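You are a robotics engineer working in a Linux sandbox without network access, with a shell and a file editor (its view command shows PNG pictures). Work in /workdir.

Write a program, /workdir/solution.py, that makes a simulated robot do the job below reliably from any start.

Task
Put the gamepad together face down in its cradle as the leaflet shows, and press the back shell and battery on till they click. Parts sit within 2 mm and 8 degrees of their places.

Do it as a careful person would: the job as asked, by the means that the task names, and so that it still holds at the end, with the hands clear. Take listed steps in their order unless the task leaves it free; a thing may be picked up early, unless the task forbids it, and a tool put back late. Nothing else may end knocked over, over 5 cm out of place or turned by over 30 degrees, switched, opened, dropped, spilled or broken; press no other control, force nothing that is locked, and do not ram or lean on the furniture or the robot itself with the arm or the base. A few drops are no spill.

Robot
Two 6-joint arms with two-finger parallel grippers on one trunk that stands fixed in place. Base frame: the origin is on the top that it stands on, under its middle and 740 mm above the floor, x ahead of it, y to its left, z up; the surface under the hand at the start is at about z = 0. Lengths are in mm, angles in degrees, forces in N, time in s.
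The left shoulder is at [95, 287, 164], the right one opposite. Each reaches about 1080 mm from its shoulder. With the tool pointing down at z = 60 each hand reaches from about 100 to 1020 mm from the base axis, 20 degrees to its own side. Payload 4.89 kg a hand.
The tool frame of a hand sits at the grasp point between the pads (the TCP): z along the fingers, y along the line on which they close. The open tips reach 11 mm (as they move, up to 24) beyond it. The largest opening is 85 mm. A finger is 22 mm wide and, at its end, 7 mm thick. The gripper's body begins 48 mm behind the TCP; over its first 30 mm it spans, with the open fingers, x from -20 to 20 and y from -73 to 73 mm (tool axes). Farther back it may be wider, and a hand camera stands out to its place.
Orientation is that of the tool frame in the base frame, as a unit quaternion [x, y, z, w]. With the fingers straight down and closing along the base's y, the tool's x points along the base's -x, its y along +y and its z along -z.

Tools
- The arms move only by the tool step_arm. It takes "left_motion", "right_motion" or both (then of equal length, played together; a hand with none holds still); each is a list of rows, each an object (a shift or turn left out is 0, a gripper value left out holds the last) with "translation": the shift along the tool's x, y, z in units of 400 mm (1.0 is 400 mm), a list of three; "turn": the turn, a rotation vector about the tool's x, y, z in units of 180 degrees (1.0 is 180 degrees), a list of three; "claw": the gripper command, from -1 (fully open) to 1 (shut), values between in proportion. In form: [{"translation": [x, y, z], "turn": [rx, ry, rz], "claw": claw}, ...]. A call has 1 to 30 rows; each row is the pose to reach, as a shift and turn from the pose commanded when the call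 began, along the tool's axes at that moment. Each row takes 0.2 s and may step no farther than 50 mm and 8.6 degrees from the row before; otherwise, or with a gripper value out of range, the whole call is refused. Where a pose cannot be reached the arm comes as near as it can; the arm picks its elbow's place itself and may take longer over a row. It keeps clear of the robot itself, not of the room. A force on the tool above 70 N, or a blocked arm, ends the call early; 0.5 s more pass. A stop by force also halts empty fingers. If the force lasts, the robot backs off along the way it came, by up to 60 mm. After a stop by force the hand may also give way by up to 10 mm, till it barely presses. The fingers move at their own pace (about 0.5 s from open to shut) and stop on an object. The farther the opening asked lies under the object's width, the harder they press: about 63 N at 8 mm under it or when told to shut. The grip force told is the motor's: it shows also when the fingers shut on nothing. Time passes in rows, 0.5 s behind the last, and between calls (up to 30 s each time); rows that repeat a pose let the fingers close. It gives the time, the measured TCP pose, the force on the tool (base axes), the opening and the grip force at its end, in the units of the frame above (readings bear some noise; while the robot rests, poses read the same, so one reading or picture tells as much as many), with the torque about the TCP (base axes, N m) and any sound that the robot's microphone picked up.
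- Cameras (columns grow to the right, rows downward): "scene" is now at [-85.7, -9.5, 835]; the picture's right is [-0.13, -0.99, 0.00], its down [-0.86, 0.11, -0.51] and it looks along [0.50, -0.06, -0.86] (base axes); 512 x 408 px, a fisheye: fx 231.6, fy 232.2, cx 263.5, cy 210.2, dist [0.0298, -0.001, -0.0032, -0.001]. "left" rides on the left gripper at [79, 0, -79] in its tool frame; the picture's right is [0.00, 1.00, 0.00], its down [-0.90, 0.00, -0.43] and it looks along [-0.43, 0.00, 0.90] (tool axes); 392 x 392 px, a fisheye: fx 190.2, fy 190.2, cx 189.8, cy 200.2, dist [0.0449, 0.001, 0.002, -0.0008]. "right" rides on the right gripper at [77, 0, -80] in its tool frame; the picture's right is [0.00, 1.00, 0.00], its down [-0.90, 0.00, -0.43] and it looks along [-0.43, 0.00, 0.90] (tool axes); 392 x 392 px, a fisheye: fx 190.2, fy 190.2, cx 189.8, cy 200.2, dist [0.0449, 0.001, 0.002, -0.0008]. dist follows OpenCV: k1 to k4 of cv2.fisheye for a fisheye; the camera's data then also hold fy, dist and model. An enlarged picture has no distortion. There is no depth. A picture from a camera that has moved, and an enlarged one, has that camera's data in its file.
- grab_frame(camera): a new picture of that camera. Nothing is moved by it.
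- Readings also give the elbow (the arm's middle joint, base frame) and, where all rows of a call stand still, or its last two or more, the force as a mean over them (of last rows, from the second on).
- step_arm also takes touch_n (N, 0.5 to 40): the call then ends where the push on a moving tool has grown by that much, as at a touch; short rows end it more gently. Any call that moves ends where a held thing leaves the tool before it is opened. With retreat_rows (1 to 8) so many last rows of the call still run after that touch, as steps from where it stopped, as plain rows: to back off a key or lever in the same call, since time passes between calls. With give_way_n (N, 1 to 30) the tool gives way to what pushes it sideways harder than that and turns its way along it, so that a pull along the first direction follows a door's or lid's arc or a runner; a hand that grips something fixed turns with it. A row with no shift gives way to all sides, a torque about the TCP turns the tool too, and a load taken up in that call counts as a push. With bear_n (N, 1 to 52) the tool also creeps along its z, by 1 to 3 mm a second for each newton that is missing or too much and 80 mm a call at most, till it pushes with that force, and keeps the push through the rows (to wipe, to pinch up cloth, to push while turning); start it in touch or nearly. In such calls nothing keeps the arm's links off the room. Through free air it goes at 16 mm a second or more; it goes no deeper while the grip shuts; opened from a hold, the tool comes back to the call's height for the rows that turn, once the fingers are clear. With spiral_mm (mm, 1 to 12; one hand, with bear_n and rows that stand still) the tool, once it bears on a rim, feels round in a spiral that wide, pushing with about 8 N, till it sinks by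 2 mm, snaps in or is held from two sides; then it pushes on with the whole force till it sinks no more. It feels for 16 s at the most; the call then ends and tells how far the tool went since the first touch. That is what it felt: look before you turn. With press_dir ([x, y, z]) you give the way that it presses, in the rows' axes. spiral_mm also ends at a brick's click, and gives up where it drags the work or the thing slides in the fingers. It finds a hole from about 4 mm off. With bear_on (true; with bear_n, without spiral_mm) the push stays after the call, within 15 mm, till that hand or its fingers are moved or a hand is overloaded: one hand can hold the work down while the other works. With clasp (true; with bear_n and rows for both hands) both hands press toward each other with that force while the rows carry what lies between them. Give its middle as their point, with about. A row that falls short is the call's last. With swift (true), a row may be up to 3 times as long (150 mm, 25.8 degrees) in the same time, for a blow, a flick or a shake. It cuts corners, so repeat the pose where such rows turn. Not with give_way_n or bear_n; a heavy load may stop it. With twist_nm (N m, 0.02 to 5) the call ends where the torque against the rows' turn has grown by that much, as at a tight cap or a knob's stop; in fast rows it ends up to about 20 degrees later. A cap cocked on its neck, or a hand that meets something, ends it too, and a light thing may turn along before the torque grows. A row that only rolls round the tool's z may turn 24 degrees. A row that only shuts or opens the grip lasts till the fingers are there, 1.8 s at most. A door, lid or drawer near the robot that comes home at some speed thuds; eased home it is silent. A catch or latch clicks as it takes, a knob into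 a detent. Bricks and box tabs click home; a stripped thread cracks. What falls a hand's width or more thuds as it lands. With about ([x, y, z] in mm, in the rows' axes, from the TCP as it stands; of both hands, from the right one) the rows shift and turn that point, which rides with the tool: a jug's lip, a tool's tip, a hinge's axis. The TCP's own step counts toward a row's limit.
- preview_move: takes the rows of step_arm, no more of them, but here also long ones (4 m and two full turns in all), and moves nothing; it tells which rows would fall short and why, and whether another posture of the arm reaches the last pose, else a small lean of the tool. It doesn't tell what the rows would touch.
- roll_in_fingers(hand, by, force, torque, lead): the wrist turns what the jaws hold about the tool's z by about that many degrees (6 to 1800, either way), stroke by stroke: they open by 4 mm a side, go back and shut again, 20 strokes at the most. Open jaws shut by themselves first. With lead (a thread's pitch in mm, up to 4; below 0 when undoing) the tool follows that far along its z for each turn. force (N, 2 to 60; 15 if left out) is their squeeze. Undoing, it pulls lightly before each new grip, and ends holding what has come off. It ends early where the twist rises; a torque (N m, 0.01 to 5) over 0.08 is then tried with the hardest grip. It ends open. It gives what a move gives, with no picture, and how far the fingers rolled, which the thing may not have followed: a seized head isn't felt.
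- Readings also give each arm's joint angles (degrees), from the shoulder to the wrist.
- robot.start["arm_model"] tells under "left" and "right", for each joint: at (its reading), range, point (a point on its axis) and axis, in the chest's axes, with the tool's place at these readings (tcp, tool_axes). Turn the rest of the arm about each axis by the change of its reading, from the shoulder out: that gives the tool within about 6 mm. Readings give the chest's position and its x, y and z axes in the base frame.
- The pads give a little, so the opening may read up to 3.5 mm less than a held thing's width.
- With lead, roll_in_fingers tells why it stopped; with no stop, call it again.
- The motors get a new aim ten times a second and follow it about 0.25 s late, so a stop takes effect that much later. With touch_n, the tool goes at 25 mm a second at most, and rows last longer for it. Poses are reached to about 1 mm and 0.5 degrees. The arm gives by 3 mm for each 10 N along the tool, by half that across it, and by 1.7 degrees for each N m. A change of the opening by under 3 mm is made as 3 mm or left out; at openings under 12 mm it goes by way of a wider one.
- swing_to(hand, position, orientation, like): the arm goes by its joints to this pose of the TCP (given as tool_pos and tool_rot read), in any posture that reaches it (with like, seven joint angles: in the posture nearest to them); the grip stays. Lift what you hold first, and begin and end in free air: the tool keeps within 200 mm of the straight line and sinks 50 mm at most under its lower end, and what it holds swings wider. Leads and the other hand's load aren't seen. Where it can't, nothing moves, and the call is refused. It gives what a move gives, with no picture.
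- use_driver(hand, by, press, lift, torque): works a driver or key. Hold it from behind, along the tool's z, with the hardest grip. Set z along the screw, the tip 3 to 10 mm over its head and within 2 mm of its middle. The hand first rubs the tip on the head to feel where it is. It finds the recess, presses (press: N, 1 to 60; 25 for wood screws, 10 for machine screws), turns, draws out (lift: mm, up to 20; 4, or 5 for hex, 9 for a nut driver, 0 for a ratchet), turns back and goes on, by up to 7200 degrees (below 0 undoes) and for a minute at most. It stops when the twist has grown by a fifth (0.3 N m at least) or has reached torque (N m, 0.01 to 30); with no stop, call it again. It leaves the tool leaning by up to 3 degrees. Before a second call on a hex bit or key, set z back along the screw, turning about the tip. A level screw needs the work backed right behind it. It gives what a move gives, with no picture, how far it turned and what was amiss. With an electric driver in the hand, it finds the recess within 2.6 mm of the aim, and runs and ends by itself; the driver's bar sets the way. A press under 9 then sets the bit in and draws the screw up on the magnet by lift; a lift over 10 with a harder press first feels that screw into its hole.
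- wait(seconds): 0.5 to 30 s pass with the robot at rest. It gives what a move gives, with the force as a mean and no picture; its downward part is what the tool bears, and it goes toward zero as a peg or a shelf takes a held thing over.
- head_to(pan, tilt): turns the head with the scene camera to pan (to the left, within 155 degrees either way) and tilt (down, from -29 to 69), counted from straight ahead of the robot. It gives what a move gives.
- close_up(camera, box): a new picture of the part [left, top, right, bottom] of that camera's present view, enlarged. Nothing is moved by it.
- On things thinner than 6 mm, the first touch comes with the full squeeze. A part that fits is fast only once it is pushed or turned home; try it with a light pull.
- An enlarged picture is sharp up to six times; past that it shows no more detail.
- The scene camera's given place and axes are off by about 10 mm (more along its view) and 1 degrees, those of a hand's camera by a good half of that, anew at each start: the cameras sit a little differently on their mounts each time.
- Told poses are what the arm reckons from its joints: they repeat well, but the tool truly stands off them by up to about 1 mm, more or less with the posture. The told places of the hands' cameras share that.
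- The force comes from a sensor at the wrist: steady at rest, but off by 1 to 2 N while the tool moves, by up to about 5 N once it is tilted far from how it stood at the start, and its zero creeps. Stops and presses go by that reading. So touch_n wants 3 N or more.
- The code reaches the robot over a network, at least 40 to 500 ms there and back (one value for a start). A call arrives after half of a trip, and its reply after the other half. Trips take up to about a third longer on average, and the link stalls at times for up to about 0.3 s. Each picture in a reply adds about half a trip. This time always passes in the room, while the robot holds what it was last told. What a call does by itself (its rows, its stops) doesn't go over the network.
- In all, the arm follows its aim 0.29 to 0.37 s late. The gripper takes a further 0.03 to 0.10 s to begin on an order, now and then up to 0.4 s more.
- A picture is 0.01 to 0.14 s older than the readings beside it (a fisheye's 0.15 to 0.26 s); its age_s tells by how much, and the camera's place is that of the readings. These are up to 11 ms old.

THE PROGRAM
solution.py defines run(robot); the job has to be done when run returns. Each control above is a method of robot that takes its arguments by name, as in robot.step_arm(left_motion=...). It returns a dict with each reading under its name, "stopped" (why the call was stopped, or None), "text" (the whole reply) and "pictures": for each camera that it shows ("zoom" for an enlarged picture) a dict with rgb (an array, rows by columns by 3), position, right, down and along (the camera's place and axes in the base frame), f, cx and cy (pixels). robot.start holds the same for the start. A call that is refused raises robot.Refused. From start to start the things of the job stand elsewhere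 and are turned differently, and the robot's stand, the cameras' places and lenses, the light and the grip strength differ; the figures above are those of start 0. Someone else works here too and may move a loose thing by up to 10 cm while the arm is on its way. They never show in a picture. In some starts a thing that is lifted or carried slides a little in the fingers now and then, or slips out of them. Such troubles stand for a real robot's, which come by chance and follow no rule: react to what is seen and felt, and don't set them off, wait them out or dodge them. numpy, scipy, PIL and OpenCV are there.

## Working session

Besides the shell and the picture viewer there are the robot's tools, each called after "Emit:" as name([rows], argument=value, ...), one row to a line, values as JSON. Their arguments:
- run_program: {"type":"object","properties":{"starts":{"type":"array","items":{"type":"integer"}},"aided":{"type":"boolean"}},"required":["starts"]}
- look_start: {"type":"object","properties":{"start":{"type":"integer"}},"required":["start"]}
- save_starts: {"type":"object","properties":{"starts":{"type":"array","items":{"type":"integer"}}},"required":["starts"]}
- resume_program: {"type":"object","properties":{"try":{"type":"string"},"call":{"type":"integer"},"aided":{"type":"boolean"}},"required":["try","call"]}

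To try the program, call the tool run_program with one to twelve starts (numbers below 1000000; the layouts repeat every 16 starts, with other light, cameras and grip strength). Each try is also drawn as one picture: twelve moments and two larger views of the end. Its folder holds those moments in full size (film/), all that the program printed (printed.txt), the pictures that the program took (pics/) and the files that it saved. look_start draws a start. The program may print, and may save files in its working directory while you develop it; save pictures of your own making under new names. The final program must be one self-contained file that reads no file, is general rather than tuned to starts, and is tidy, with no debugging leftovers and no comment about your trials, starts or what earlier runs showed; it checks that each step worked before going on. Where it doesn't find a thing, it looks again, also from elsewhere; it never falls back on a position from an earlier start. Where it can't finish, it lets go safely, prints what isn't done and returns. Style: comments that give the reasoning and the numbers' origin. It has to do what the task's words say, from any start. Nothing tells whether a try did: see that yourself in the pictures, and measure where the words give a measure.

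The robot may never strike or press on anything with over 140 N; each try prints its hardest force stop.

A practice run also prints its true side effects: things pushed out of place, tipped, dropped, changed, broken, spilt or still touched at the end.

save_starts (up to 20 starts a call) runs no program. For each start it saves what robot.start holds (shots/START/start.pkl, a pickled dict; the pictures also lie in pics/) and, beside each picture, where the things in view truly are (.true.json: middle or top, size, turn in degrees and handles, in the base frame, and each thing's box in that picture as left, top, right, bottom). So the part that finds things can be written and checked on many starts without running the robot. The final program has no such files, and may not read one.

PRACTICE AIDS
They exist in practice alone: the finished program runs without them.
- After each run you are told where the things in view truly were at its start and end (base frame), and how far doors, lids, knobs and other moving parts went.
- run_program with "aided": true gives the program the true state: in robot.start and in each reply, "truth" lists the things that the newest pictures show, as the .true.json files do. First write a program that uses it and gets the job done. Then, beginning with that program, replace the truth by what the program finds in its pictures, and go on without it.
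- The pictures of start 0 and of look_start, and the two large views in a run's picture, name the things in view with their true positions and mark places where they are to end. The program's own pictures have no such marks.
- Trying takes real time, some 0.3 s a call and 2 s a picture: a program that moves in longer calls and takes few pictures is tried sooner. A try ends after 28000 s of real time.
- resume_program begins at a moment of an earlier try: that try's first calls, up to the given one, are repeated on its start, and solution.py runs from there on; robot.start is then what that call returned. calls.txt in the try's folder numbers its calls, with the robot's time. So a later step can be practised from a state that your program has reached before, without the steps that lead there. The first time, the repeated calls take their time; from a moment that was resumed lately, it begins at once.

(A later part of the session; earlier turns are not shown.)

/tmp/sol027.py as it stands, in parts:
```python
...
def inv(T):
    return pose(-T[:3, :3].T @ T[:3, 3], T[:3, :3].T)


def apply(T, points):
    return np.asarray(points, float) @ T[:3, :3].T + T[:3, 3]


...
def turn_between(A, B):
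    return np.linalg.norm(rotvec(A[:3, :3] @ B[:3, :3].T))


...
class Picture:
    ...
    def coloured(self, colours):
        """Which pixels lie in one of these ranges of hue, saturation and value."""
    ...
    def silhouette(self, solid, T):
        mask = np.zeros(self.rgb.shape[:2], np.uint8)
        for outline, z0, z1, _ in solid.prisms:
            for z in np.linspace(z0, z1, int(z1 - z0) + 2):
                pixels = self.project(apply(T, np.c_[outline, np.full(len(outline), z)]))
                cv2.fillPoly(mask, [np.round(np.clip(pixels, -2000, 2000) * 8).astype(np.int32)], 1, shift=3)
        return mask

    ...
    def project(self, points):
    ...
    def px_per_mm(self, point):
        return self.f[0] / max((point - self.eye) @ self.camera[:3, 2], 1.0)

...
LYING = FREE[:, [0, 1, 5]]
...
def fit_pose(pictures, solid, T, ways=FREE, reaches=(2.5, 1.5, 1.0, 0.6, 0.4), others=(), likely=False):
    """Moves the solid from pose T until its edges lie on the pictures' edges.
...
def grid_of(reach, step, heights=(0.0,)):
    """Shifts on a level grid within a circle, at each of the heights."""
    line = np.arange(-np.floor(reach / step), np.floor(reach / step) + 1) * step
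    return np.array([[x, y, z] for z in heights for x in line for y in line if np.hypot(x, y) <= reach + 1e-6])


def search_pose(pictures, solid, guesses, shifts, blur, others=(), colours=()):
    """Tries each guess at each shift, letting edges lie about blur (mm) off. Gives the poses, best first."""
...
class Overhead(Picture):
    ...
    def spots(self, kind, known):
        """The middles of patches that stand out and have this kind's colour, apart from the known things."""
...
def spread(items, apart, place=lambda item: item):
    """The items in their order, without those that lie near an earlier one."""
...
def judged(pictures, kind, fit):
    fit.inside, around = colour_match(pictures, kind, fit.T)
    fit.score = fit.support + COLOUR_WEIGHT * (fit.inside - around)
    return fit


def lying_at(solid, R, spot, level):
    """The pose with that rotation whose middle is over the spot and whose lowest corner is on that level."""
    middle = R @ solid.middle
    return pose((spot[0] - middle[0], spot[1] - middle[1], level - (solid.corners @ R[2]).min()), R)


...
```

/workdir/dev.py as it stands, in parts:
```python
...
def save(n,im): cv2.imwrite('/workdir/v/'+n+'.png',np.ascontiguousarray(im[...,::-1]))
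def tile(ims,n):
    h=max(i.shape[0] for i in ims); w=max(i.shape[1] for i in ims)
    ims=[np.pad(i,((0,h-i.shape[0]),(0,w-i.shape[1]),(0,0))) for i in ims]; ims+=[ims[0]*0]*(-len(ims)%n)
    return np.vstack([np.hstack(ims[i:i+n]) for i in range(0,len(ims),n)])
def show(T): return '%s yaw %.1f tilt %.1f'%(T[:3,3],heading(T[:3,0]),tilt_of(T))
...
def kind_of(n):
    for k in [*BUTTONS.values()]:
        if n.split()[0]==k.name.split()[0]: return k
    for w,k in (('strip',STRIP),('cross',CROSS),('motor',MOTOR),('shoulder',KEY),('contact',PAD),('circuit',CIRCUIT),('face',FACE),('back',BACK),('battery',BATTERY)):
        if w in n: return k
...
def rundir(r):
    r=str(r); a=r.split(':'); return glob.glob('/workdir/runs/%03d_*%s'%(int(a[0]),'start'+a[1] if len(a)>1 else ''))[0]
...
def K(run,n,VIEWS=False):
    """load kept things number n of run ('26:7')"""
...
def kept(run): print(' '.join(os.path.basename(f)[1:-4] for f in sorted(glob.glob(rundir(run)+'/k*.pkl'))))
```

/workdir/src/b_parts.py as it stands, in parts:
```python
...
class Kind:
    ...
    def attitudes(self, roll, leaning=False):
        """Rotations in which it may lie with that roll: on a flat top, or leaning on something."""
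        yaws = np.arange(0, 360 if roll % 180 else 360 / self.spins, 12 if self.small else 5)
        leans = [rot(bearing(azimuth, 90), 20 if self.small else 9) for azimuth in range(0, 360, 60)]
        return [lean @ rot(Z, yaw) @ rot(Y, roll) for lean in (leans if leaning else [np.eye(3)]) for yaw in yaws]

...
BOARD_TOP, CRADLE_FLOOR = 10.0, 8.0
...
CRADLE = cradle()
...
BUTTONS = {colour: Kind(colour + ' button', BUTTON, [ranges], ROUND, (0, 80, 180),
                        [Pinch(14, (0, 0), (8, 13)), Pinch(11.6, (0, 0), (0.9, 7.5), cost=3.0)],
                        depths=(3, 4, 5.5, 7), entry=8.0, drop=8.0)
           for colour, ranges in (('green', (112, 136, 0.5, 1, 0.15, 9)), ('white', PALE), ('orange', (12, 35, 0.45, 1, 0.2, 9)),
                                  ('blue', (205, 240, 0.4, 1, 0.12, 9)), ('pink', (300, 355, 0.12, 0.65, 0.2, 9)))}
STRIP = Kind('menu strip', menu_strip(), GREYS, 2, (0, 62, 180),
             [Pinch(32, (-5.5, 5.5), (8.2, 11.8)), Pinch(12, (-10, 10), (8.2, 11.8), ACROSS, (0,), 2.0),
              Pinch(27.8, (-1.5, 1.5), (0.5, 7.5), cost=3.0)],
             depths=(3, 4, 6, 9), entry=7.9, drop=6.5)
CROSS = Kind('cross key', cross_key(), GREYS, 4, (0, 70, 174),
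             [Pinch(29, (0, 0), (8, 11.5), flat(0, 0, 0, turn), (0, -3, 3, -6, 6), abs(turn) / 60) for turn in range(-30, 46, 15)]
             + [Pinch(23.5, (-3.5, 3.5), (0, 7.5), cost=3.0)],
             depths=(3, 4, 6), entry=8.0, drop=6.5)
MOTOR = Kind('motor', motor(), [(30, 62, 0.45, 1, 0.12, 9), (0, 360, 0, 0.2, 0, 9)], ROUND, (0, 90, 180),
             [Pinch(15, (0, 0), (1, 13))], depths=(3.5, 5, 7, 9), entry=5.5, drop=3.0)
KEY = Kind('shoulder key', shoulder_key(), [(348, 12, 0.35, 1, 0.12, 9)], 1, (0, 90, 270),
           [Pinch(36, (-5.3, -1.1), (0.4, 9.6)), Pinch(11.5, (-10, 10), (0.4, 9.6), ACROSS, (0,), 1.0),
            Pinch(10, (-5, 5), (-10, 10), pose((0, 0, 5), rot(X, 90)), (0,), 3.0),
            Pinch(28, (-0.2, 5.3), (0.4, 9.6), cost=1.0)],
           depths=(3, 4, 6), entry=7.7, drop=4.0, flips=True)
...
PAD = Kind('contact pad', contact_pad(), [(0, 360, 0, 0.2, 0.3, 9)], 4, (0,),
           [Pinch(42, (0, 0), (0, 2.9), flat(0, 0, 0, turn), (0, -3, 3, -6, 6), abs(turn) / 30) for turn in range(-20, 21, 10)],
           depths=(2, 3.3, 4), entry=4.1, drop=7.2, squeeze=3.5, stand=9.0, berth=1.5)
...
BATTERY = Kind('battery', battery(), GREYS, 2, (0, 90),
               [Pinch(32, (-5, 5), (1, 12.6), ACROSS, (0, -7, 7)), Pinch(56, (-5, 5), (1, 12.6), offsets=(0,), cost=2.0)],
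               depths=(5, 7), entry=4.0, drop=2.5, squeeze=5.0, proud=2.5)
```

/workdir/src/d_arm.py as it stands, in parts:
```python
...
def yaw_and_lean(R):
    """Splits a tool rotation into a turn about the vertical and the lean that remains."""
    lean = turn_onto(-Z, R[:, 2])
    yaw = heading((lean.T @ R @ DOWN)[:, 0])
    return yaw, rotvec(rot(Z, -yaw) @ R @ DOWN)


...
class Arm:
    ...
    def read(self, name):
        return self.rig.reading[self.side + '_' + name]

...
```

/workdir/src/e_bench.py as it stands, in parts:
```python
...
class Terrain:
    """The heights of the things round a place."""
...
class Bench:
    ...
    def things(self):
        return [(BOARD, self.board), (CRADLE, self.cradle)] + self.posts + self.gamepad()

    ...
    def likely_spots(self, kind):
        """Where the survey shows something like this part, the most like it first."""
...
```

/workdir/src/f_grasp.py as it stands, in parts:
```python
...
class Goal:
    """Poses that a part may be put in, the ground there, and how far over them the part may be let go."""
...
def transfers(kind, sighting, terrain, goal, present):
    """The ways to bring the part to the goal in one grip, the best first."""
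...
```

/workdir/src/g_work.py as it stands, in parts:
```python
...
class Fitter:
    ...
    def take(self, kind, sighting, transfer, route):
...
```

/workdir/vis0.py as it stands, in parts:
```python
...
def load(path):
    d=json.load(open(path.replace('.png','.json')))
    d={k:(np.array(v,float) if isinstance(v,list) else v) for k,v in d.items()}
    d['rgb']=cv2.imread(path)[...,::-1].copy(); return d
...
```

```bash
cd /workdir && awk '/===== white/{p=1} /===== orange/{p=0} p' runs/032_start2/log.txt | cut -c1-180 | grep -v "  share" | head -50; echo ....; tail -42 runs/032_start2/log.txt | cut -c1-150 | grep -v "  share"; grep -B4 -A3 "no way" runs/032_start1/log.txt | cut -c1-170
```

```text
[ 210] ===== white button t 164.5
[ 237] examine white button [ 303. -247.   16.] -> [303.76, -249.84, 10.3] y12.5 t9.6 support 0.18 inside 0.38 score 0.30
[ 251] examine white button [122. 306.   7.] -> [127.76, 309.38, 5.62] y-133.4 t80.5 support 0.53 inside 0.68 score 0.79
[ 285] TROUBLE no way for the right arm
[ 297] examine white button [122. 306.   7.] -> [127.63, 309.46, 5.89] y-140.0 t79.7 support 0.45 inside 0.65 score 0.69
[ 340] TROUBLE no way for the right arm
[ 353] examine white button [122. 306.   7.] -> [127.68, 309.61, 5.99] y-155.1 t79.9 support 0.53 inside 0.65 score 0.78
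[ 403] TROUBLE no way for the right arm
[ 416] examine white button [122. 307.   7.] -> [127.76, 309.61, 5.71] y-176.2 t80.1 support 0.52 inside 0.66 score 0.77
[ 455] TROUBLE no way for the right arm
[ 468] examine white button [122. 307.   7.] -> [127.65, 309.54, 5.76] y-151.5 t80.4 support 0.55 inside 0.65 score 0.79
[ 509] TROUBLE no way for the right arm
[ 523] examine white button [122. 307.   7.] -> [127.55, 309.55, 5.65] y-167.0 t80.8 support 0.50 inside 0.67 score 0.75
[ 585] TROUBLE no way for the right arm
[ 600] examine white button [122. 306.   7.] -> [127.52, 309.6, 6.51] y-138.1 t80.7 support 0.47 inside 0.65 score 0.71
[ 604] chose cost 11.8 w 14 lean 33/40 yaw 22/-150 refused 0 [ 4.4  0.  26. ]
[ 608] again [ 1.15  0.57 -1.38] turn 0.4 tilt 80.5 support 0.51 share 0.81 in 0.21
[ 610] down [ 0.3  -0.44 -0.67] 0.36 [ 0.1  1.5 -2.8] None
[ 611] closed 13.5 19.8 [-0.2  1.4 -3. ]
[ 623] begin [-0.1   0.1  -0.19] [0. 0. 0.] [ 0.3  1.5 -2.3]
[ 627] lower to 0.0: [-0.2   0.   -0.19] [ 0.1 -0.2 -0.2] None
[ 645] examine white button [365.  66.  19.] -> [363.44, 64.26, 10.09] y12.0 t0.6 support 0.61 inside 0.75 score 0.91
[ 651] chose cost 4.6 w 14 lean 0/0 yaw 30/90 refused 0 [ 0.   0.  25.8]
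[ 653] again [ 0.49  0.41 -0.6 ] turn 0.3 tilt 0.0 support 0.66 share 0.88 in 0.75
[ 656] down [0.18 0.14 0.03] 0.37 [-1.1  0.3 -0.2] None
[ 657] closed 13.5 18.2 [-0.9  0.   0. ]
[ 663] held [-0.42 -0.   -0.06] [-0.3 -0.3  0. ] support 0.52 share 0.82
[ 663] gamepad [0.13 0.06 0.22] [-0.02  0.23  0.08] support 0.49 share 0.67
[ 665] begin [-0.01 -0.18  0.32] [-0.2  -0.21  0.08] [-1.   0.6  0.1]
[ 672] lower to 3.8: [0.39 0.02 3.92] [ 0.7 -0.2  1.2] None
[ 684] gamepad [ 0.44 -0.27 -0.2 ] [-0.01  0.22  0.18] support 0.46 share 0.64
[ 684] CHECK white button [-0.12  0.1  -0.45] [ 0.6 -0.3 -0.1] support 0.59 share 0.93 raised 0.59
....
[1214] examine motor [308. 179.  18.] -> [309.8, 170.1, 14.38] y74.1 t88.5 support 0.18 inside 0.82 score 0.34
[1228] examine motor [382. 197.  18.] -> [374.49, 195.52, 11.73] y63.9 t80.2 support 0.21 inside 0.96 score 0.43
[1243] examine motor [310. 202.  18.] -> [308.68, 202.85, 8.66] y12.8 t5.0 support 0.10 inside 0.70 score 0.24
[1257] examine motor [ 417. -142.   18.] -> [426.63, -141.13, 26.94] y168.3 t143.7 support 0.15 inside 0.99 score 0.26
[1334] examine motor [ 458. -148.    8.] -> [450.38, -152.69, 2.79] y-26.0 t69.4 support 0.07 inside 0.94 score 0.15
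[1349] examine motor [ 302. -244.   18.] -> [303.69, -237.33, 19.02] y-128.7 t78.5 support 0.22 inside 0.73 score 0.51
[1369] examine motor [225. -65.  18.] -> [224.52, -60.98, 25.72] y19.6 t39.4 support 0.29 inside 0.78 score 0.37
[1387] examine motor [ 242. -214.   19.] -> [234.28, -227.29, 11.55] y13.9 t31.3 support 0.19 inside 0.99 score 0.32
[1400] examine motor [ 234. -157.   18.] -> [229.47, -156.89, 26.57] y-165.3 t155.7 support 0.17 inside 0.98 score 0.26
[1413] examine motor [ 213. -143.   19.] -> [211.15, -140.58, 8.68] y0.9 t18.6 support 0.17 inside 0.96 score 0.28
[1434] examine motor [273.  54.  18.] -> [290.92, 51.75, 30.23] y-91.0 t89.1 support 0.17 inside 0.72 score 0.24
[1454] examine motor [402. 198.  18.] -> [414.82, 194.97, 13.44] y22.2 t94.7 support 0.17 inside 0.93 score 0.42
[1515] examine motor [ 226. -157.   18.] -> [220.64, -160.16, 16.4] y-121.5 t96.8 support 0.15 inside 0.97 score 0.27
[1536] examine motor [ 55. -81.   9.] -> [71.11, -97.6, -0.93] y71.7 t96.5 support 0.07 inside 1.00 score 0.18
[1551] examine motor [ 301. -247.   18.] -> [303.72, -254.49, 20.01] y-4.6 t91.6 support 0.23 inside 0.74 score 0.52
[1565] examine motor [404. 199.  18.] -> [413.03, 195.83, 9.48] y-146.0 t68.5 support 0.10 inside 0.97 score 0.35
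[1579] examine motor [363. 300.   8.] -> [362.26, 298.89, -1.54] y1.2 t11.6 support 0.10 inside 0.81 score 0.23
[1592] examine motor [308. 204.  18.] -> [309.83, 191.9, 14.35] y117.5 t87.6 support 0.15 inside 0.81 score 0.35
[1606] examine motor [ 242. -143.   19.] -> [246.43, -140.81, 15.99] y154.6 t70.9 support 0.15 inside 1.00 score 0.23
[1621] examine motor [210. -91.  18.] -> [210.05, -93.94, 9.67] y1.6 t17.6 support 0.26 inside 0.23 score 0.29
[1627] END 1228.0
[ 413] chose cost 6.0 w 32 lean 13/50 yaw 170/0 refused 1 [ 8.1  0.  25.9]
[ 416] again [-0.3   0.23 -1.2 ] turn 2.4 tilt 60.4 support 0.44 share 0.65 in 0.92
[ 418] down [-0.49 -0.11 -0.19] 0.32 [-0.5 -0.2  0.6] None
[ 419] closed 32.0 15.1 [-0.3 -0.2  1.2]
[ 423] TROUBLE no way for the right arm
[ 434] begin [-0.2   0.1  -0.15] [0. 0. 0.] [-1.6 -0.7  0.2]
[ 437] lower to 0.0: [0.   0.   0.15] [0.  0.1 0. ] None
[ 450] examine menu strip [245. 101.  20.] -> [244.16, 100.2, 9.78] y30.0 t1.3 support 0.39 inside 0.93 score 0.75
```

```bash
cd /workdir && python3 -c "exec(open('dev.py').read()); kept('32:2')" | tr ' ' '\n' | awk -F_ '{if($2!=p)printf "%s ",$0; p=$2}'; echo; cat > t34.py <<'E'
exec(open('dev.py').read())
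t=K('32:2',1)
b=t[0]
print([ (T[:3,3]) for s,T in b.posts], b.board[:3,3])
d=rundir('32:2')
ims=[]
for fn in sorted(glob.glob(d+'/k*_survey.pkl')):
    b=K('32:2',int(os.path.basename(fn)[1:4]),True)[0]
    print(fn[-16:],[ (v.low+150).tolist() for v in b.views])
    for v in b.views:
        if np.abs(v.low+150-[283,307]).max()<150:
            p=v.source; c=p.project(np.array([283,307,8.])); r=70*p.px_per_mm(np.array([283,307,8.]))
            M=np.array([[-150/r,0,150+c[0]*150/r],[0,-150/r,150+c[1]*150/r]]); ims.append(cv2.warpAffine(p.rgb,M,(300,300),flags=cv2.INTER_CUBIC))
            print('   eye',p.eye,'spots',[s.tolist() for s in v.spots(MOTOR,b.posts) if np.hypot(*(s-[283,307]))<40])
save('a',tile(ims,4))
E
python3 t34.py
```

```text
001_survey 002_examine 003_choose 004_again 005_both 006_seat 007_examine 008_choose 009_again 010_both 011_seat 012_examine 014_choose 022_examine 023_choose 031_examine 032_choose 040_examine 041_choose 049_examine 050_choose 058_examine 059_choose 067_examine 068_choose 069_again 070_examine 071_choose 072_again 073_both 074_seat 075_examine 076_choose 077_again 078_both 079_seat 080_examine 081_choose 082_again 083_both 084_seat 085_examine 086_choose 087_again 088_both 089_seat 090_examine 091_choose 092_again 093_both 094_seat 095_examine 096_choose 097_again 098_arms 099_examine 100_choose 101_again 102_arms 103_both 104_seat 105_examine 106_choose 107_again 108_both 109_seat 110_examine 113_survey 114_examine 119_survey 120_examine 128_survey 129_examine 
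[array([0., 0., 0.]), array([319.64,  -9.66,  -0.5 ]), array([ 60.1, 420. ,   0. ]), array([  60.1, -420. ,    0. ])] [319.64  -9.66  -0.5 ]
/k001_survey.pkl [[345.0, -230.0], [345.0, 0.0], [344.0, 230.0], [94.0, 230.0], [95.0, 0.0], [95.0, -230.0]]
   eye [344.84 355.85 329.7 ] spots [[267.0, 291.0], [283.0, 313.0], [283.0, 328.0], [284.0, 300.0]]
/k113_survey.pkl [[345.0, -230.0], [345.0, 0.0], [344.0, 230.0], [94.0, 230.0], [95.0, 0.0], [95.0, -230.0]]
   eye [232.98 170.22 328.79] spots [[273.0, 328.0], [281.0, 307.0], [314.0, 324.0]]
/k119_survey.pkl [[345.0, -230.0], [345.0, 0.0], [344.0, 230.0], [94.0, 230.0], [95.0, 0.0], [95.0, -230.0]]
   eye [457.03 166.07 329.11] spots [[256.0, 325.0], [284.0, 307.0], [310.0, 325.0]]
/k128_survey.pkl [[345.0, -230.0], [345.0, 0.0], [344.0, 230.0], [94.0, 230.0], [95.0, 0.0], [95.0, -230.0]]
   eye [346.15 360.08 327.89] spots [[253.0, 329.0], [270.0, 329.0], [283.0, 298.0], [283.0, 312.0], [304.0, 291.0]]
```

View /workdir/v/a.png

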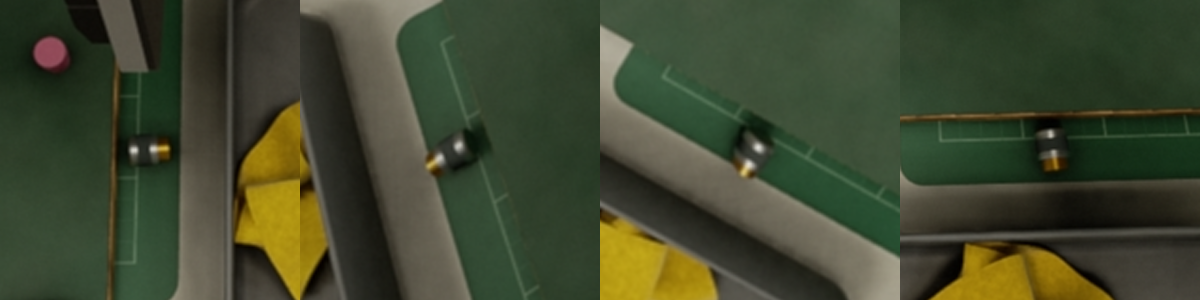

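```bash
cd /workdir && awk '/===== motor/{p=1} p' runs/032_start2/log.txt | grep -A1 "examine\|=====" | cut -c1-150 | grep -v "^--" | head -24; cat > t35.py <<'E'
exec(open('dev.py').read())
for n in (1,113,119):
    b=K('32:2',n,True)[0]
    b.surveys=1 if n==1 else 2
    print(n,[s.round().tolist() for s in b.likely_spots(MOTOR)[:8]])
    for view in b.views:
        for spot in view.spots(MOTOR,b.posts):
            if np.hypot(*(spot-[283,307]))<16:
                guesses = [lying_at(MOTOR.solid, R, spot, 0) for roll in MOTOR.rolls for R in MOTOR.attitudes(roll)]
                rough = search_pose([view.source], MOTOR.solid, guesses, grid_of(14,2), 2, colours=MOTOR.colours)[0]
                fit = judged([view.source],MOTOR,fit_pose([view.source], MOTOR.solid, rough.T, LYING, (3.0, 2.0, 1.0, 0.6)))
                print('   ',spot,show(fit.T),'%.2f %.2f %.2f'%(fit.support,fit.inside,fit.score))
E
python3 t35.py
```

```text
[1014] ===== motor t 720.8
[1047] examine motor [300. 155.  19.] -> [299.84, 154.44, 9.72] y11.0 t1.1 support 0.53 inside 0.68 score 0.71
[1047]   share 0.78 sunk 0.00
[1105] ===== motor t 774.8
[1116] examine motor [ 306. -247.   18.] -> [303.58, -237.09, 19.21] y-156.3 t79.6 support 0.23 inside 0.73 score 0.52
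[1117]   share 0.32 sunk 0.00
[1131] examine motor [ 215. -142.   19.] -> [211.42, -140.8, 8.32] y0.2 t15.9 support 0.17 inside 0.97 score 0.28
[1131]   share 0.30 sunk 0.00
[1144] examine motor [312. 204.  18.] -> [310.6, 202.72, 9.03] y12.2 t6.9 support 0.12 inside 0.69 score 0.25
[1144]   share 0.18 sunk 0.00
[1201] examine motor [ 214. -147.   19.] -> [230.07, -159.08, 23.09] y-44.4 t113.3 support 0.14 inside 0.97 score 0.26
[1201]   share 0.22 sunk 0.00
[1214] examine motor [308. 179.  18.] -> [309.8, 170.1, 14.38] y74.1 t88.5 support 0.18 inside 0.82 score 0.34
[1214]   share 0.25 sunk 0.00
[1228] examine motor [382. 197.  18.] -> [374.49, 195.52, 11.73] y63.9 t80.2 support 0.21 inside 0.96 score 0.43
[1228]   share 0.30 sunk 0.19
[1243] examine motor [310. 202.  18.] -> [308.68, 202.85, 8.66] y12.8 t5.0 support 0.10 inside 0.70 score 0.24
[1243]   share 0.16 sunk 0.00
[1257] examine motor [ 417. -142.   18.] -> [426.63, -141.13, 26.94] y168.3 t143.7 support 0.15 inside 0.99 score 0.26
[1257]   share 0.17 sunk 0.00
[1334] examine motor [ 458. -148.    8.] -> [450.38, -152.69, 2.79] y-26.0 t69.4 support 0.07 inside 0.94 score 0.15
[1334]   share 0.11 sunk 0.00
[1349] examine motor [ 302. -244.   18.] -> [303.69, -237.33, 19.02] y-128.7 t78.5 support 0.22 inside 0.73 score 0.51
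[1349]   share 0.33 sunk 0.00
1 [[300.0, 155.0, 19.0], [306.0, -247.0, 18.0], [215.0, -142.0, 19.0], [312.0, 204.0, 18.0], [283.0, 305.0, 9.0], [92.0, 207.0, 9.0], [364.0, 300.0, 8.0], [241.0, -142.0, 19.0]]
    [283. 313.] [283.31 304.83   0.  ] yaw 3.4 tilt 0.0 0.24 0.78 0.49
    [284. 300.] [283.23 304.81   0.  ] yaw 2.1 tilt 0.0 0.25 0.78 0.50
113 [[214.0, -147.0, 19.0], [308.0, 179.0, 18.0], [382.0, 197.0, 18.0], [310.0, 202.0, 18.0], [417.0, -142.0, 18.0], [181.0, -94.0, 8.0], [214.0, -215.0, 19.0], [380.0, 127.0, 19.0]]
    [281. 307.] [280.15 302.32   7.53] yaw 86.9 tilt 90.0 0.16 0.82 0.33
119 [[458.0, -148.0, 8.0], [302.0, -244.0, 18.0], [225.0, -65.0, 18.0], [242.0, -214.0, 19.0], [234.0, -157.0, 18.0], [213.0, -143.0, 19.0], [273.0, 54.0, 18.0], [402.0, 198.0, 18.0]]
    [284. 307.] [285.01 302.27   7.53] yaw 89.9 tilt 90.0 0.30 0.68 0.39
```

```bash
cd /workdir && ls shots/2 shots/2/pics; python3 - <<'E'
import json,glob
for s in range(16):
    names={}
    for f in glob.glob('shots/%d/pics/*.true.json'%s):
        d=json.load(open(f))
        d=d if isinstance(d,list) else d.get('things',d)
        for t in d: names[t['name']]=t
    print(s,len(names))
print(list(names)); print(list(names.values())[3])
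E
ls -d runs/0{2[5-7],3}*/k001_survey.pkl | sed 's/runs.//;s/.k001.*//' | tr '\n' ' '
```

```text
shots/2:
pics
start.pkl

shots/2/pics:
000_left.json
000_left.png
000_left.true.json
000_right.json
000_right.png
000_right.true.json
000_scene.json
000_scene.png
000_scene.true.json
0 13
1 15
2 13
3 13
4 14
5 14
6 14
7 14
8 13
9 13
10 14
11 13
12 14
13 14
14 13
15 14
['gamepad face shell', 'pink gamepad button', 'blue gamepad button', 'white gamepad button', 'shoulder key', 'small vibration motor', 'rubber contact pad', 'gamepad circuit board', 'gamepad back shell', 'clip-on battery', 'fuses case', 'springs case', 'gamepad leaflet', 'gamepad kit board']
{'name': 'white gamepad button', 'centre': [291.0, 132.0, 16.0], 'size': [14.0, 14.0, 13.0], 'yaw': -132.0, 'tilt': 0, 'foot_top_z': [10.0, 23.0], 'box': [90, -14, 105, -2]}
026_start0 026_start10 026_start13 026_start7 026_start8 026_start9 027_start0 027_start10 027_start13 027_start7 027_start8 027_start9 031_start0 031_start9 032_start0 032_start1 032_start2 032_start7 032_start8 032_start9 
```

```bash
cd /workdir && cat > t36.py <<'E'
exec(open('dev.py').read())
import json,sys
def truth(s):
    out=[]
    for f in glob.glob('shots/%d/pics/*.true.json'%s):
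        d=json.load(open(f)); d=d if isinstance(d,list) else d.get('things',d)
        for t in d:
            k=kind_of(t['name'])
            if k and 'centre' in t and not any(k is o and np.linalg.norm(np.array(t['centre'])-c)<3 for o,c in out): out.append((k,np.array(t['centre'])))
    return out
res=[]
for run in ['26:0','26:7','26:8','26:9','26:10','26:13','32:1','32:2']:
    b=K(run,1,True)[0]; tr=truth(int(run.split(':')[1]))
    for kind in [BUTTONS['white'],BUTTONS['green'],STRIP,CROSS,MOTOR,KEY,PAD,BATTERY]:
        known=b.posts+[(CRADLE,b.cradle)]; blur=2.0 if kind.small else 3.5
        for view in b.views:
            for spot in view.spots(kind,known):
                x,y,_=apply(inv(b.board),[*spot,0])
                if x<170 and abs(y)<365:
                    level=BOARD_TOP*(abs(x)<130 and abs(y)<300)+0.7*kind.stand
                    guesses=[lying_at(kind.solid,R,spot,level) for roll in kind.rolls for R in kind.attitudes(roll)]
                    rough=search_pose([view.source],kind.solid,guesses,grid_of(14 if kind.small else 35,blur),blur,colours=kind.colours)[0]
                    fit=judged([view.source],kind,fit_pose([view.source],kind.solid,rough.T,LYING,(3.0,2.0,1.0,0.6)))
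                    sil=view.silhouette(kind.solid,fit.T); away=cv2.distanceTransform(1-sil,cv2.DIST_L2,3)
                    band=(away>2)&(away<6)&view.shown; m=apply(fit.T,kind.solid.middle)
                    ins=(sil>0)&view.shown
                    gold=view.coloured(MOTOR.colours[:1])[ins].mean() if ins.any() else 0
                    res.append((run,kind.name,m,fit.score,fit.support,fit.inside,view.foreign[band].mean() if band.any() else 1,view.odd[band].mean() if band.any() else 1,view.odd[ins].mean() if ins.any() else 0,gold,[np.linalg.norm((c-m)[:2]) for k,c in tr if k is kind]))
    print(run,len(res),flush=True)
pickle.dump(res,open('rank.pkl','wb'))
E
time python3 t36.py; cat > t37.py <<'E'
exec(open('dev.py').read())
res=pickle.load(open('rank.pkl','rb'))
for name,f in (('old',lambda r:r[3]),('foreign',lambda r:r[3]-.5*r[6]),('odd',lambda r:r[3]-.5*r[7]),('odd+in',lambda r:r[3]-.5*r[7]+.3*r[8]),('for+in',lambda r:r[3]-.5*r[6]+.3*r[8]),('+gold',lambda r:r[3]-.5*r[6]+.3*r[8]+(r[1]=='motor')*min(.25,2*r[9]))):
    print(name)
    for kind in dict.fromkeys(r[1] for r in res):
        row=[]
        for run in dict.fromkeys(r[0] for r in res):
            L=spread(sorted([r for r in res if r[0]==run and r[1]==kind],key=lambda r:-f(r)),14,lambda r:r[2])
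            n=len(L[0][-1]) if L else 0
            row.append(''.join(str(min(9,next((i for i,r in enumerate(L) if r[-1][k]<12),9))) for k in range(n)) or '-')
        print('  %-13s'%kind,' '.join('%-2s'%x for x in row))
E
python3 t37.py
```

```text
26:0 335
26:7 652
26:8 1016
26:9 1376
26:10 1716
26:13 2073
32:1 2420
32:2 2739
old
  white button  -  -  -  0  -  0  -  1 
  green button  -  -  0  0  0  -  -  0 
  menu strip    0  0  0  0  0  -  0  0 
  cross key     0  -  0  0  0  0  0  - 
  motor         21 5  50 02 30 20 3  40
  shoulder key  01 -  09 10 -  1  9  10
  contact pad   01 10 10 10 01 01 10 01
  battery       0  0  1  -  0  0  0  0 
foreign
  white button  -  -  -  0  -  1  -  0 
  green button  -  -  0  0  0  -  -  0 
  menu strip    0  0  0  0  0  -  0  0 
  cross key     0  -  0  0  0  0  0  - 
  motor         21 4  40 02 30 10 3  40
  shoulder key  01 -  09 10 -  1  9  10
  contact pad   01 10 10 10 01 01 10 01
  battery       0  0  2  -  0  0  0  0 
odd
  white button  -  -  -  0  -  1  -  0 
  green button  -  -  0  0  0  -  -  0 
  menu strip    0  0  0  1  0  -  0  0 
  cross key     0  -  0  0  0  0  0  - 
  motor         21 3  40 02 31 10 3  70
  shoulder key  01 -  09 10 -  1  9  01
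  contact pad   01 10 01 01 01 01 01 01
  battery       0  0  2  -  0  0  0  0 
odd+in
  white button  -  -  -  0  -  2  -  1 
  green button  -  -  0  0  0  -  -  0 
  menu strip    0  0  0  1  0  -  0  0 
  cross key     0  -  0  0  0  0  0  - 
  motor         21 3  40 02 31 10 3  60
  shoulder key  01 -  09 10 -  1  9  01
  contact pad   01 10 01 01 01 01 01 01
  battery       0  0  2  -  0  0  0  0 
for+in
  white button  -  -  -  0  -  1  -  0 
  green button  -  -  0  0  0  -  -  0 
  menu strip    0  0  0  0  0  -  0  0 
  cross key     0  -  0  0  0  0  0  - 
  motor         21 4  40 02 30 10 3  60
  shoulder key  01 -  09 10 -  1  9  10
  contact pad   01 10 10 10 01 01 10 01
  battery       0  0  2  -  0  0  0  0 
+gold
  white button  -  -  -  0  -  1  -  0 
  green button  -  -  0  0  0  -  -  0 
  menu strip    0  0  0  0  0  -  0  0 
  cross key     0  -  0  0  0  0  0  - 
  motor         12 3  20 01 20 10 3  10
  shoulder key  01 -  09 10 -  1  9  10
  contact pad   01 10 10 10 01 01 10 01
  battery       0  0  2  -  0  0  0  0 
real	7m56.161s
user	7m55.531s
sys	0m0.872s
```

```bash
cd /workdir && cat > t38.py <<'E'
exec(open('dev.py').read())
res=pickle.load(open('rank.pkl','rb'))
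f=lambda r:r[3]-.5*r[6]+(r[1]=='motor')*min(.3,2*r[9])
for run,kind in (('26:7','motor'),('26:8','motor'),('32:1','motor'),('26:8','shoulder key'),('32:1','shoulder key'),('26:8','battery')):
    L=spread(sorted([r for r in res if r[0]==run and r[1]==kind],key=lambda r:-f(r)),14,lambda r:r[2])
    print(run,kind,len(L))
    for r in L[:5]: print('   ',r[2].round(),np.round([f(r),*r[3:10]],2),np.round(r[-1]))
E
python3 t38.py; python3 - <<'E'
import json,glob
for s in (8,1):
    for f in glob.glob('/workdir/shots/%d/pics/*.true.json'%s):
        d=json.load(open(f)); d=d if isinstance(d,list) else d.get('things',d)
        for t in d:
            if 'shoulder' in t['name']: print(s,t['centre'],t['yaw'],t['tilt'])
E
```

```text
26:7 motor 94
    [129.  85.   9.] [0.89 0.89 0.56 1.   0.   0.18 0.95 0.  ] [277.]
    [169.  55.   9.] [0.79 0.79 0.58 0.91 0.   0.07 0.95 0.  ] [274.]
    [ 74. 256.   9.] [0.76 0.76 0.47 0.73 0.   0.02 0.88 0.  ] [253.]
    [-46. -75.   8.] [0.52 0.52 0.32 0.97 0.   0.54 0.58 0.  ] [514.]
    [327. 280.  19.] [0.44 0.51 0.54 0.51 0.21 0.26 0.98 0.02] [2.]
26:8 motor 102
    [163. 243.   9.] [1.18 0.88 0.61 0.76 0.   0.16 0.99 0.46] [124.   0.]
    [ 44. 155.   9.] [1.1  0.8  0.44 0.91 0.   0.02 0.99 0.88] [231. 147.]
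    [274. 186.  19.] [0.84 0.54 0.62 0.77 0.   0.19 1.   0.36] [  1. 125.]
    [132.  30.   9.] [0.76 0.76 0.44 0.8  0.   0.02 0.83 0.  ] [210. 215.]
    [117. 101.   9.] [0.75 0.75 0.43 0.84 0.   0.03 0.94 0.  ] [177. 149.]
32:1 motor 89
    [123.  86.   9.] [1.11 0.81 0.53 0.7  0.   0.15 0.96 0.44] [258.]
    [ 133. -106.    9.] [1.02 0.72 0.42 0.75 0.   0.06 0.99 0.69] [74.]
    [ 49. 110.   9.] [0.73 0.73 0.41 0.8  0.   0.05 0.85 0.  ] [305.]
    [ 177. -166.    9.] [0.52 0.64 0.51 0.95 0.25 0.43 0.97 0.  ] [0.]
    [ 180. -199.    8.] [0.34 0.48 0.31 1.   0.29 0.37 0.79 0.  ] [33.]
26:8 shoulder key 1
    [320. 353.   5.] [0.64 0.74 0.58 0.41 0.19 0.68 1.   0.  ] [  1. 101.]
32:1 shoulder key 1
    [ 82. 196.   5.] [0.83 0.83 0.5  0.83 0.   0.08 1.   0.  ] [268.]
26:8 battery 17
    [-50.  51.  16.] [0.57 0.82 0.61 0.82 0.5  0.79 0.91 0.  ] [465.]
    [200. 168.  26.] [0.46 0.46 0.26 0.51 0.   0.   0.81 0.  ] [227.]
    [422.  91.  17.] [0.45 0.57 0.37 0.79 0.24 0.32 0.74 0.  ] [10.]
    [142. 202.  16.] [0.43 0.43 0.24 0.98 0.   0.25 0.57 0.  ] [293.]
    [219. 195.  17.] [0.42 0.47 0.31 0.4  0.1  0.4  0.46 0.  ] [221.]
8 [320.0, 354.0, 5.0] 151.0 0
8 [260.0, 271.0, 15.0] -112.0 0
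8 [320.0, 354.0, 5.0] 151.0 0
8 [260.0, 271.0, 15.0] -112.0 0
8 [320.0, 354.0, 5.0] 151.0 0
8 [260.0, 271.0, 15.0] -112.0 0
1 [350.0, 203.0, 5.0] -147.0 0
1 [350.0, 203.0, 5.0] -147.0 0
1 [350.0, 203.0, 5.0] -147.0 0
```

```bash
cd /workdir && grep -n "preview" runs/032_start2/calls.txt | sed -n '1,3p' | cut -c1-200; grep -c preview runs/032_start2/calls.txt; cat > t39.py <<'E'
exec(open('dev.py').read())
for n in (14,68):
    f,kind,s,poses,tool,joints=K('32:2',n)
    b=f.bench
    print(show(s.T),len(s.clutter),show(tool),joints)
    terrain=Terrain(s.T[:3,3],b.things())
    goal=Goal(poses,Terrain(poses[0][:3,3],b.things()),3.5)
    tr=transfers(kind,s,terrain,goal,tool)
    print(len(tr))
    seen=[]
    for t in tr:
        if any(turn_between(t.take,T)<14 for T in seen): continue
        seen.append(t.take); y,l=yaw_and_lean(t.take[:3,:3])
        print('  %.1f w%d yaw %.0f lean'%(t.cost,t.grasp.width,y),l.round(),'axis',t.take[:3,2].round(2))
E
python3 t39.py
```

```text
1:1 0.1 s preview_move
4:4 8.3 s preview_move
8:8 11.3 s preview_move
965
[127.76 309.38   5.62] yaw -151.7 tilt 80.5 0 [197.1 366.2  97.9] yaw -120.0 tilt 165.1 [69.7 57.7 37.3 80.3 87.5  9.4]
0
[127.52 309.6    6.51] yaw -151.8 tilt 80.7 1 [197.1 366.2  97.9] yaw -119.9 tilt 165.0 [69.7 57.8 37.1 80.1 87.7  9.4]
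3
  10.3 w14 yaw 22 lean [ 16. -30.   0.] axis [ 0.36  0.42 -0.83]
  10.5 w14 yaw -158 lean [-16.  30.  -0.] axis [ 0.36  0.42 -0.83]
  11.8 w14 yaw -152 lean [ 0. 51. -0.] axis [ 0.68  0.37 -0.63]
```

```bash
cd /workdir && cat t_pad.py ed.py build.sh; ls t_*.py; grep -n "" runs/032_start9/calls.txt | awk '$2>775 && $2<790' | cut -c1-100 | head -30
```

```text
def run(robot):
    np.set_printoptions(suppress=True, precision=2)
    rig = Rig(robot)
    rig.left.park()
    f = Fitter(rig)
    arm, bench = f.arm, f.bench
    s = bench.find(PAD)
    goal = next(f.open_ground(PAD, s.T[:3, 3], rolled(0)))
    goal.drop = 3.5
    tr, route, put = f.choose(PAD, s, goal)
    f.take(PAD, s, tr, route)
    f.set_down(put)
    for n in range(18):
        try:
            s = bench.examine(PAD, f.last_seen) if n == 0 or s is None else s
            note('pad', shown(s.T))
            if tilt_of(s.T) > 20:
                f.rearrange(PAD, s); s = None
                continue
            tr, route, put = f.choose(PAD, s, Goal([shifted(s.T, 3 * Z)], Terrain(s.T[:3, 3], bench.things()), 3.5))
            f.take(PAD, s, tr, route)
            arm.move(shifted(arm.aim, -35 * Z), step=12)
            before, w0, g0 = arm.pose @ f.held.T, arm.opening, arm.read('grip_force')
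            if n % 2:
                arm.play([arm.aim] * 2, arm.opening + 3.1)
            w1 = arm.opening
            f.let_go(RELEASE_GAPE, 35 * Z)
            pic = [arm.zoom(apply(before, PAD.solid.corners), 20)]
            T = shifted(levelled(before), Z * (bench.cradle[2, 3] - before[2, 3]))
            fit = judged(pic, PAD, refit(pic, PAD.solid, T, doubt((2, 2, 0.01), (0.01, 0.01, 5))))
            note('CYCLE', n % 2, w0, g0, w1, 'h %.1f' % (before[2, 3] - T[2, 3]), (fit.T[:3, 3] - T[:3, 3])[:2], 'turn %.1f share %.2f' % (turn_between(fit.T, T), fit.share), shows_pills(pic, fit.T))
            s = Sighting(fit.T, s.clutter) if fit.share > 0.5 else None
        except Failed as e:
            note('TROUBLE', e); f.free_hand(); s = None
    try:
        # flip on purpose, then recover
        s = bench.examine(PAD, f.last_seen)
        for goal in f.open_ground(PAD, s.T[:3, 3], rolled(110, 105)):
            c = f.choose(PAD, s, goal)
            note('flip plan', bool(c))
            if c:
                f.take(PAD, s, c[0], c[1]); f.set_down(c[2]); break
        for k in range(3):
            s = bench.find(PAD, f.last_seen)
            note('pad', shown(s.T))
            if tilt_of(s.T) > 20: f.rearrange(PAD, s)
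            else: break
    except Failed as e:
        note('TROUBLE', e)
def sub(f,a,b,n=1):
    f='/workdir/src/'+f+'.py'; s=open(f).read(); assert s.count(a)>=1,(f,a); open(f,'w').write(s.replace(a,b) if n==0 else s.replace(a,b,n))
#!/bin/bash
# build.sh [test file]: src parts + test run() -> solution.py ; without argument uses src/z_run.py
cd /workdir; export LC_ALL=C
if [ -n "$1" ]; then cat src/[a-y]*_*.py "$@" > solution.py; else cat src/[a-z]*_*.py > solution.py; fi
python3 -m py_compile solution.py
t_collect.py
t_hand.py
t_look.py
t_pad.py
t_reach.py
t_run.py
t_x.py
493:493 775.6 s step_arm
494:494 777.9 s step_arm
495:495 778.1 s close_up
496:496 778.5 s close_up
497:497 779.2 s preview_move
498:498 781.6 s step_arm
499:499 781.8 s close_up
500:500 782.1 s close_up
501:501 785.5 s preview_move
502:502 788.4 s step_arm
503:503 788.6 s close_up
504:504 789.0 s preview_move
```

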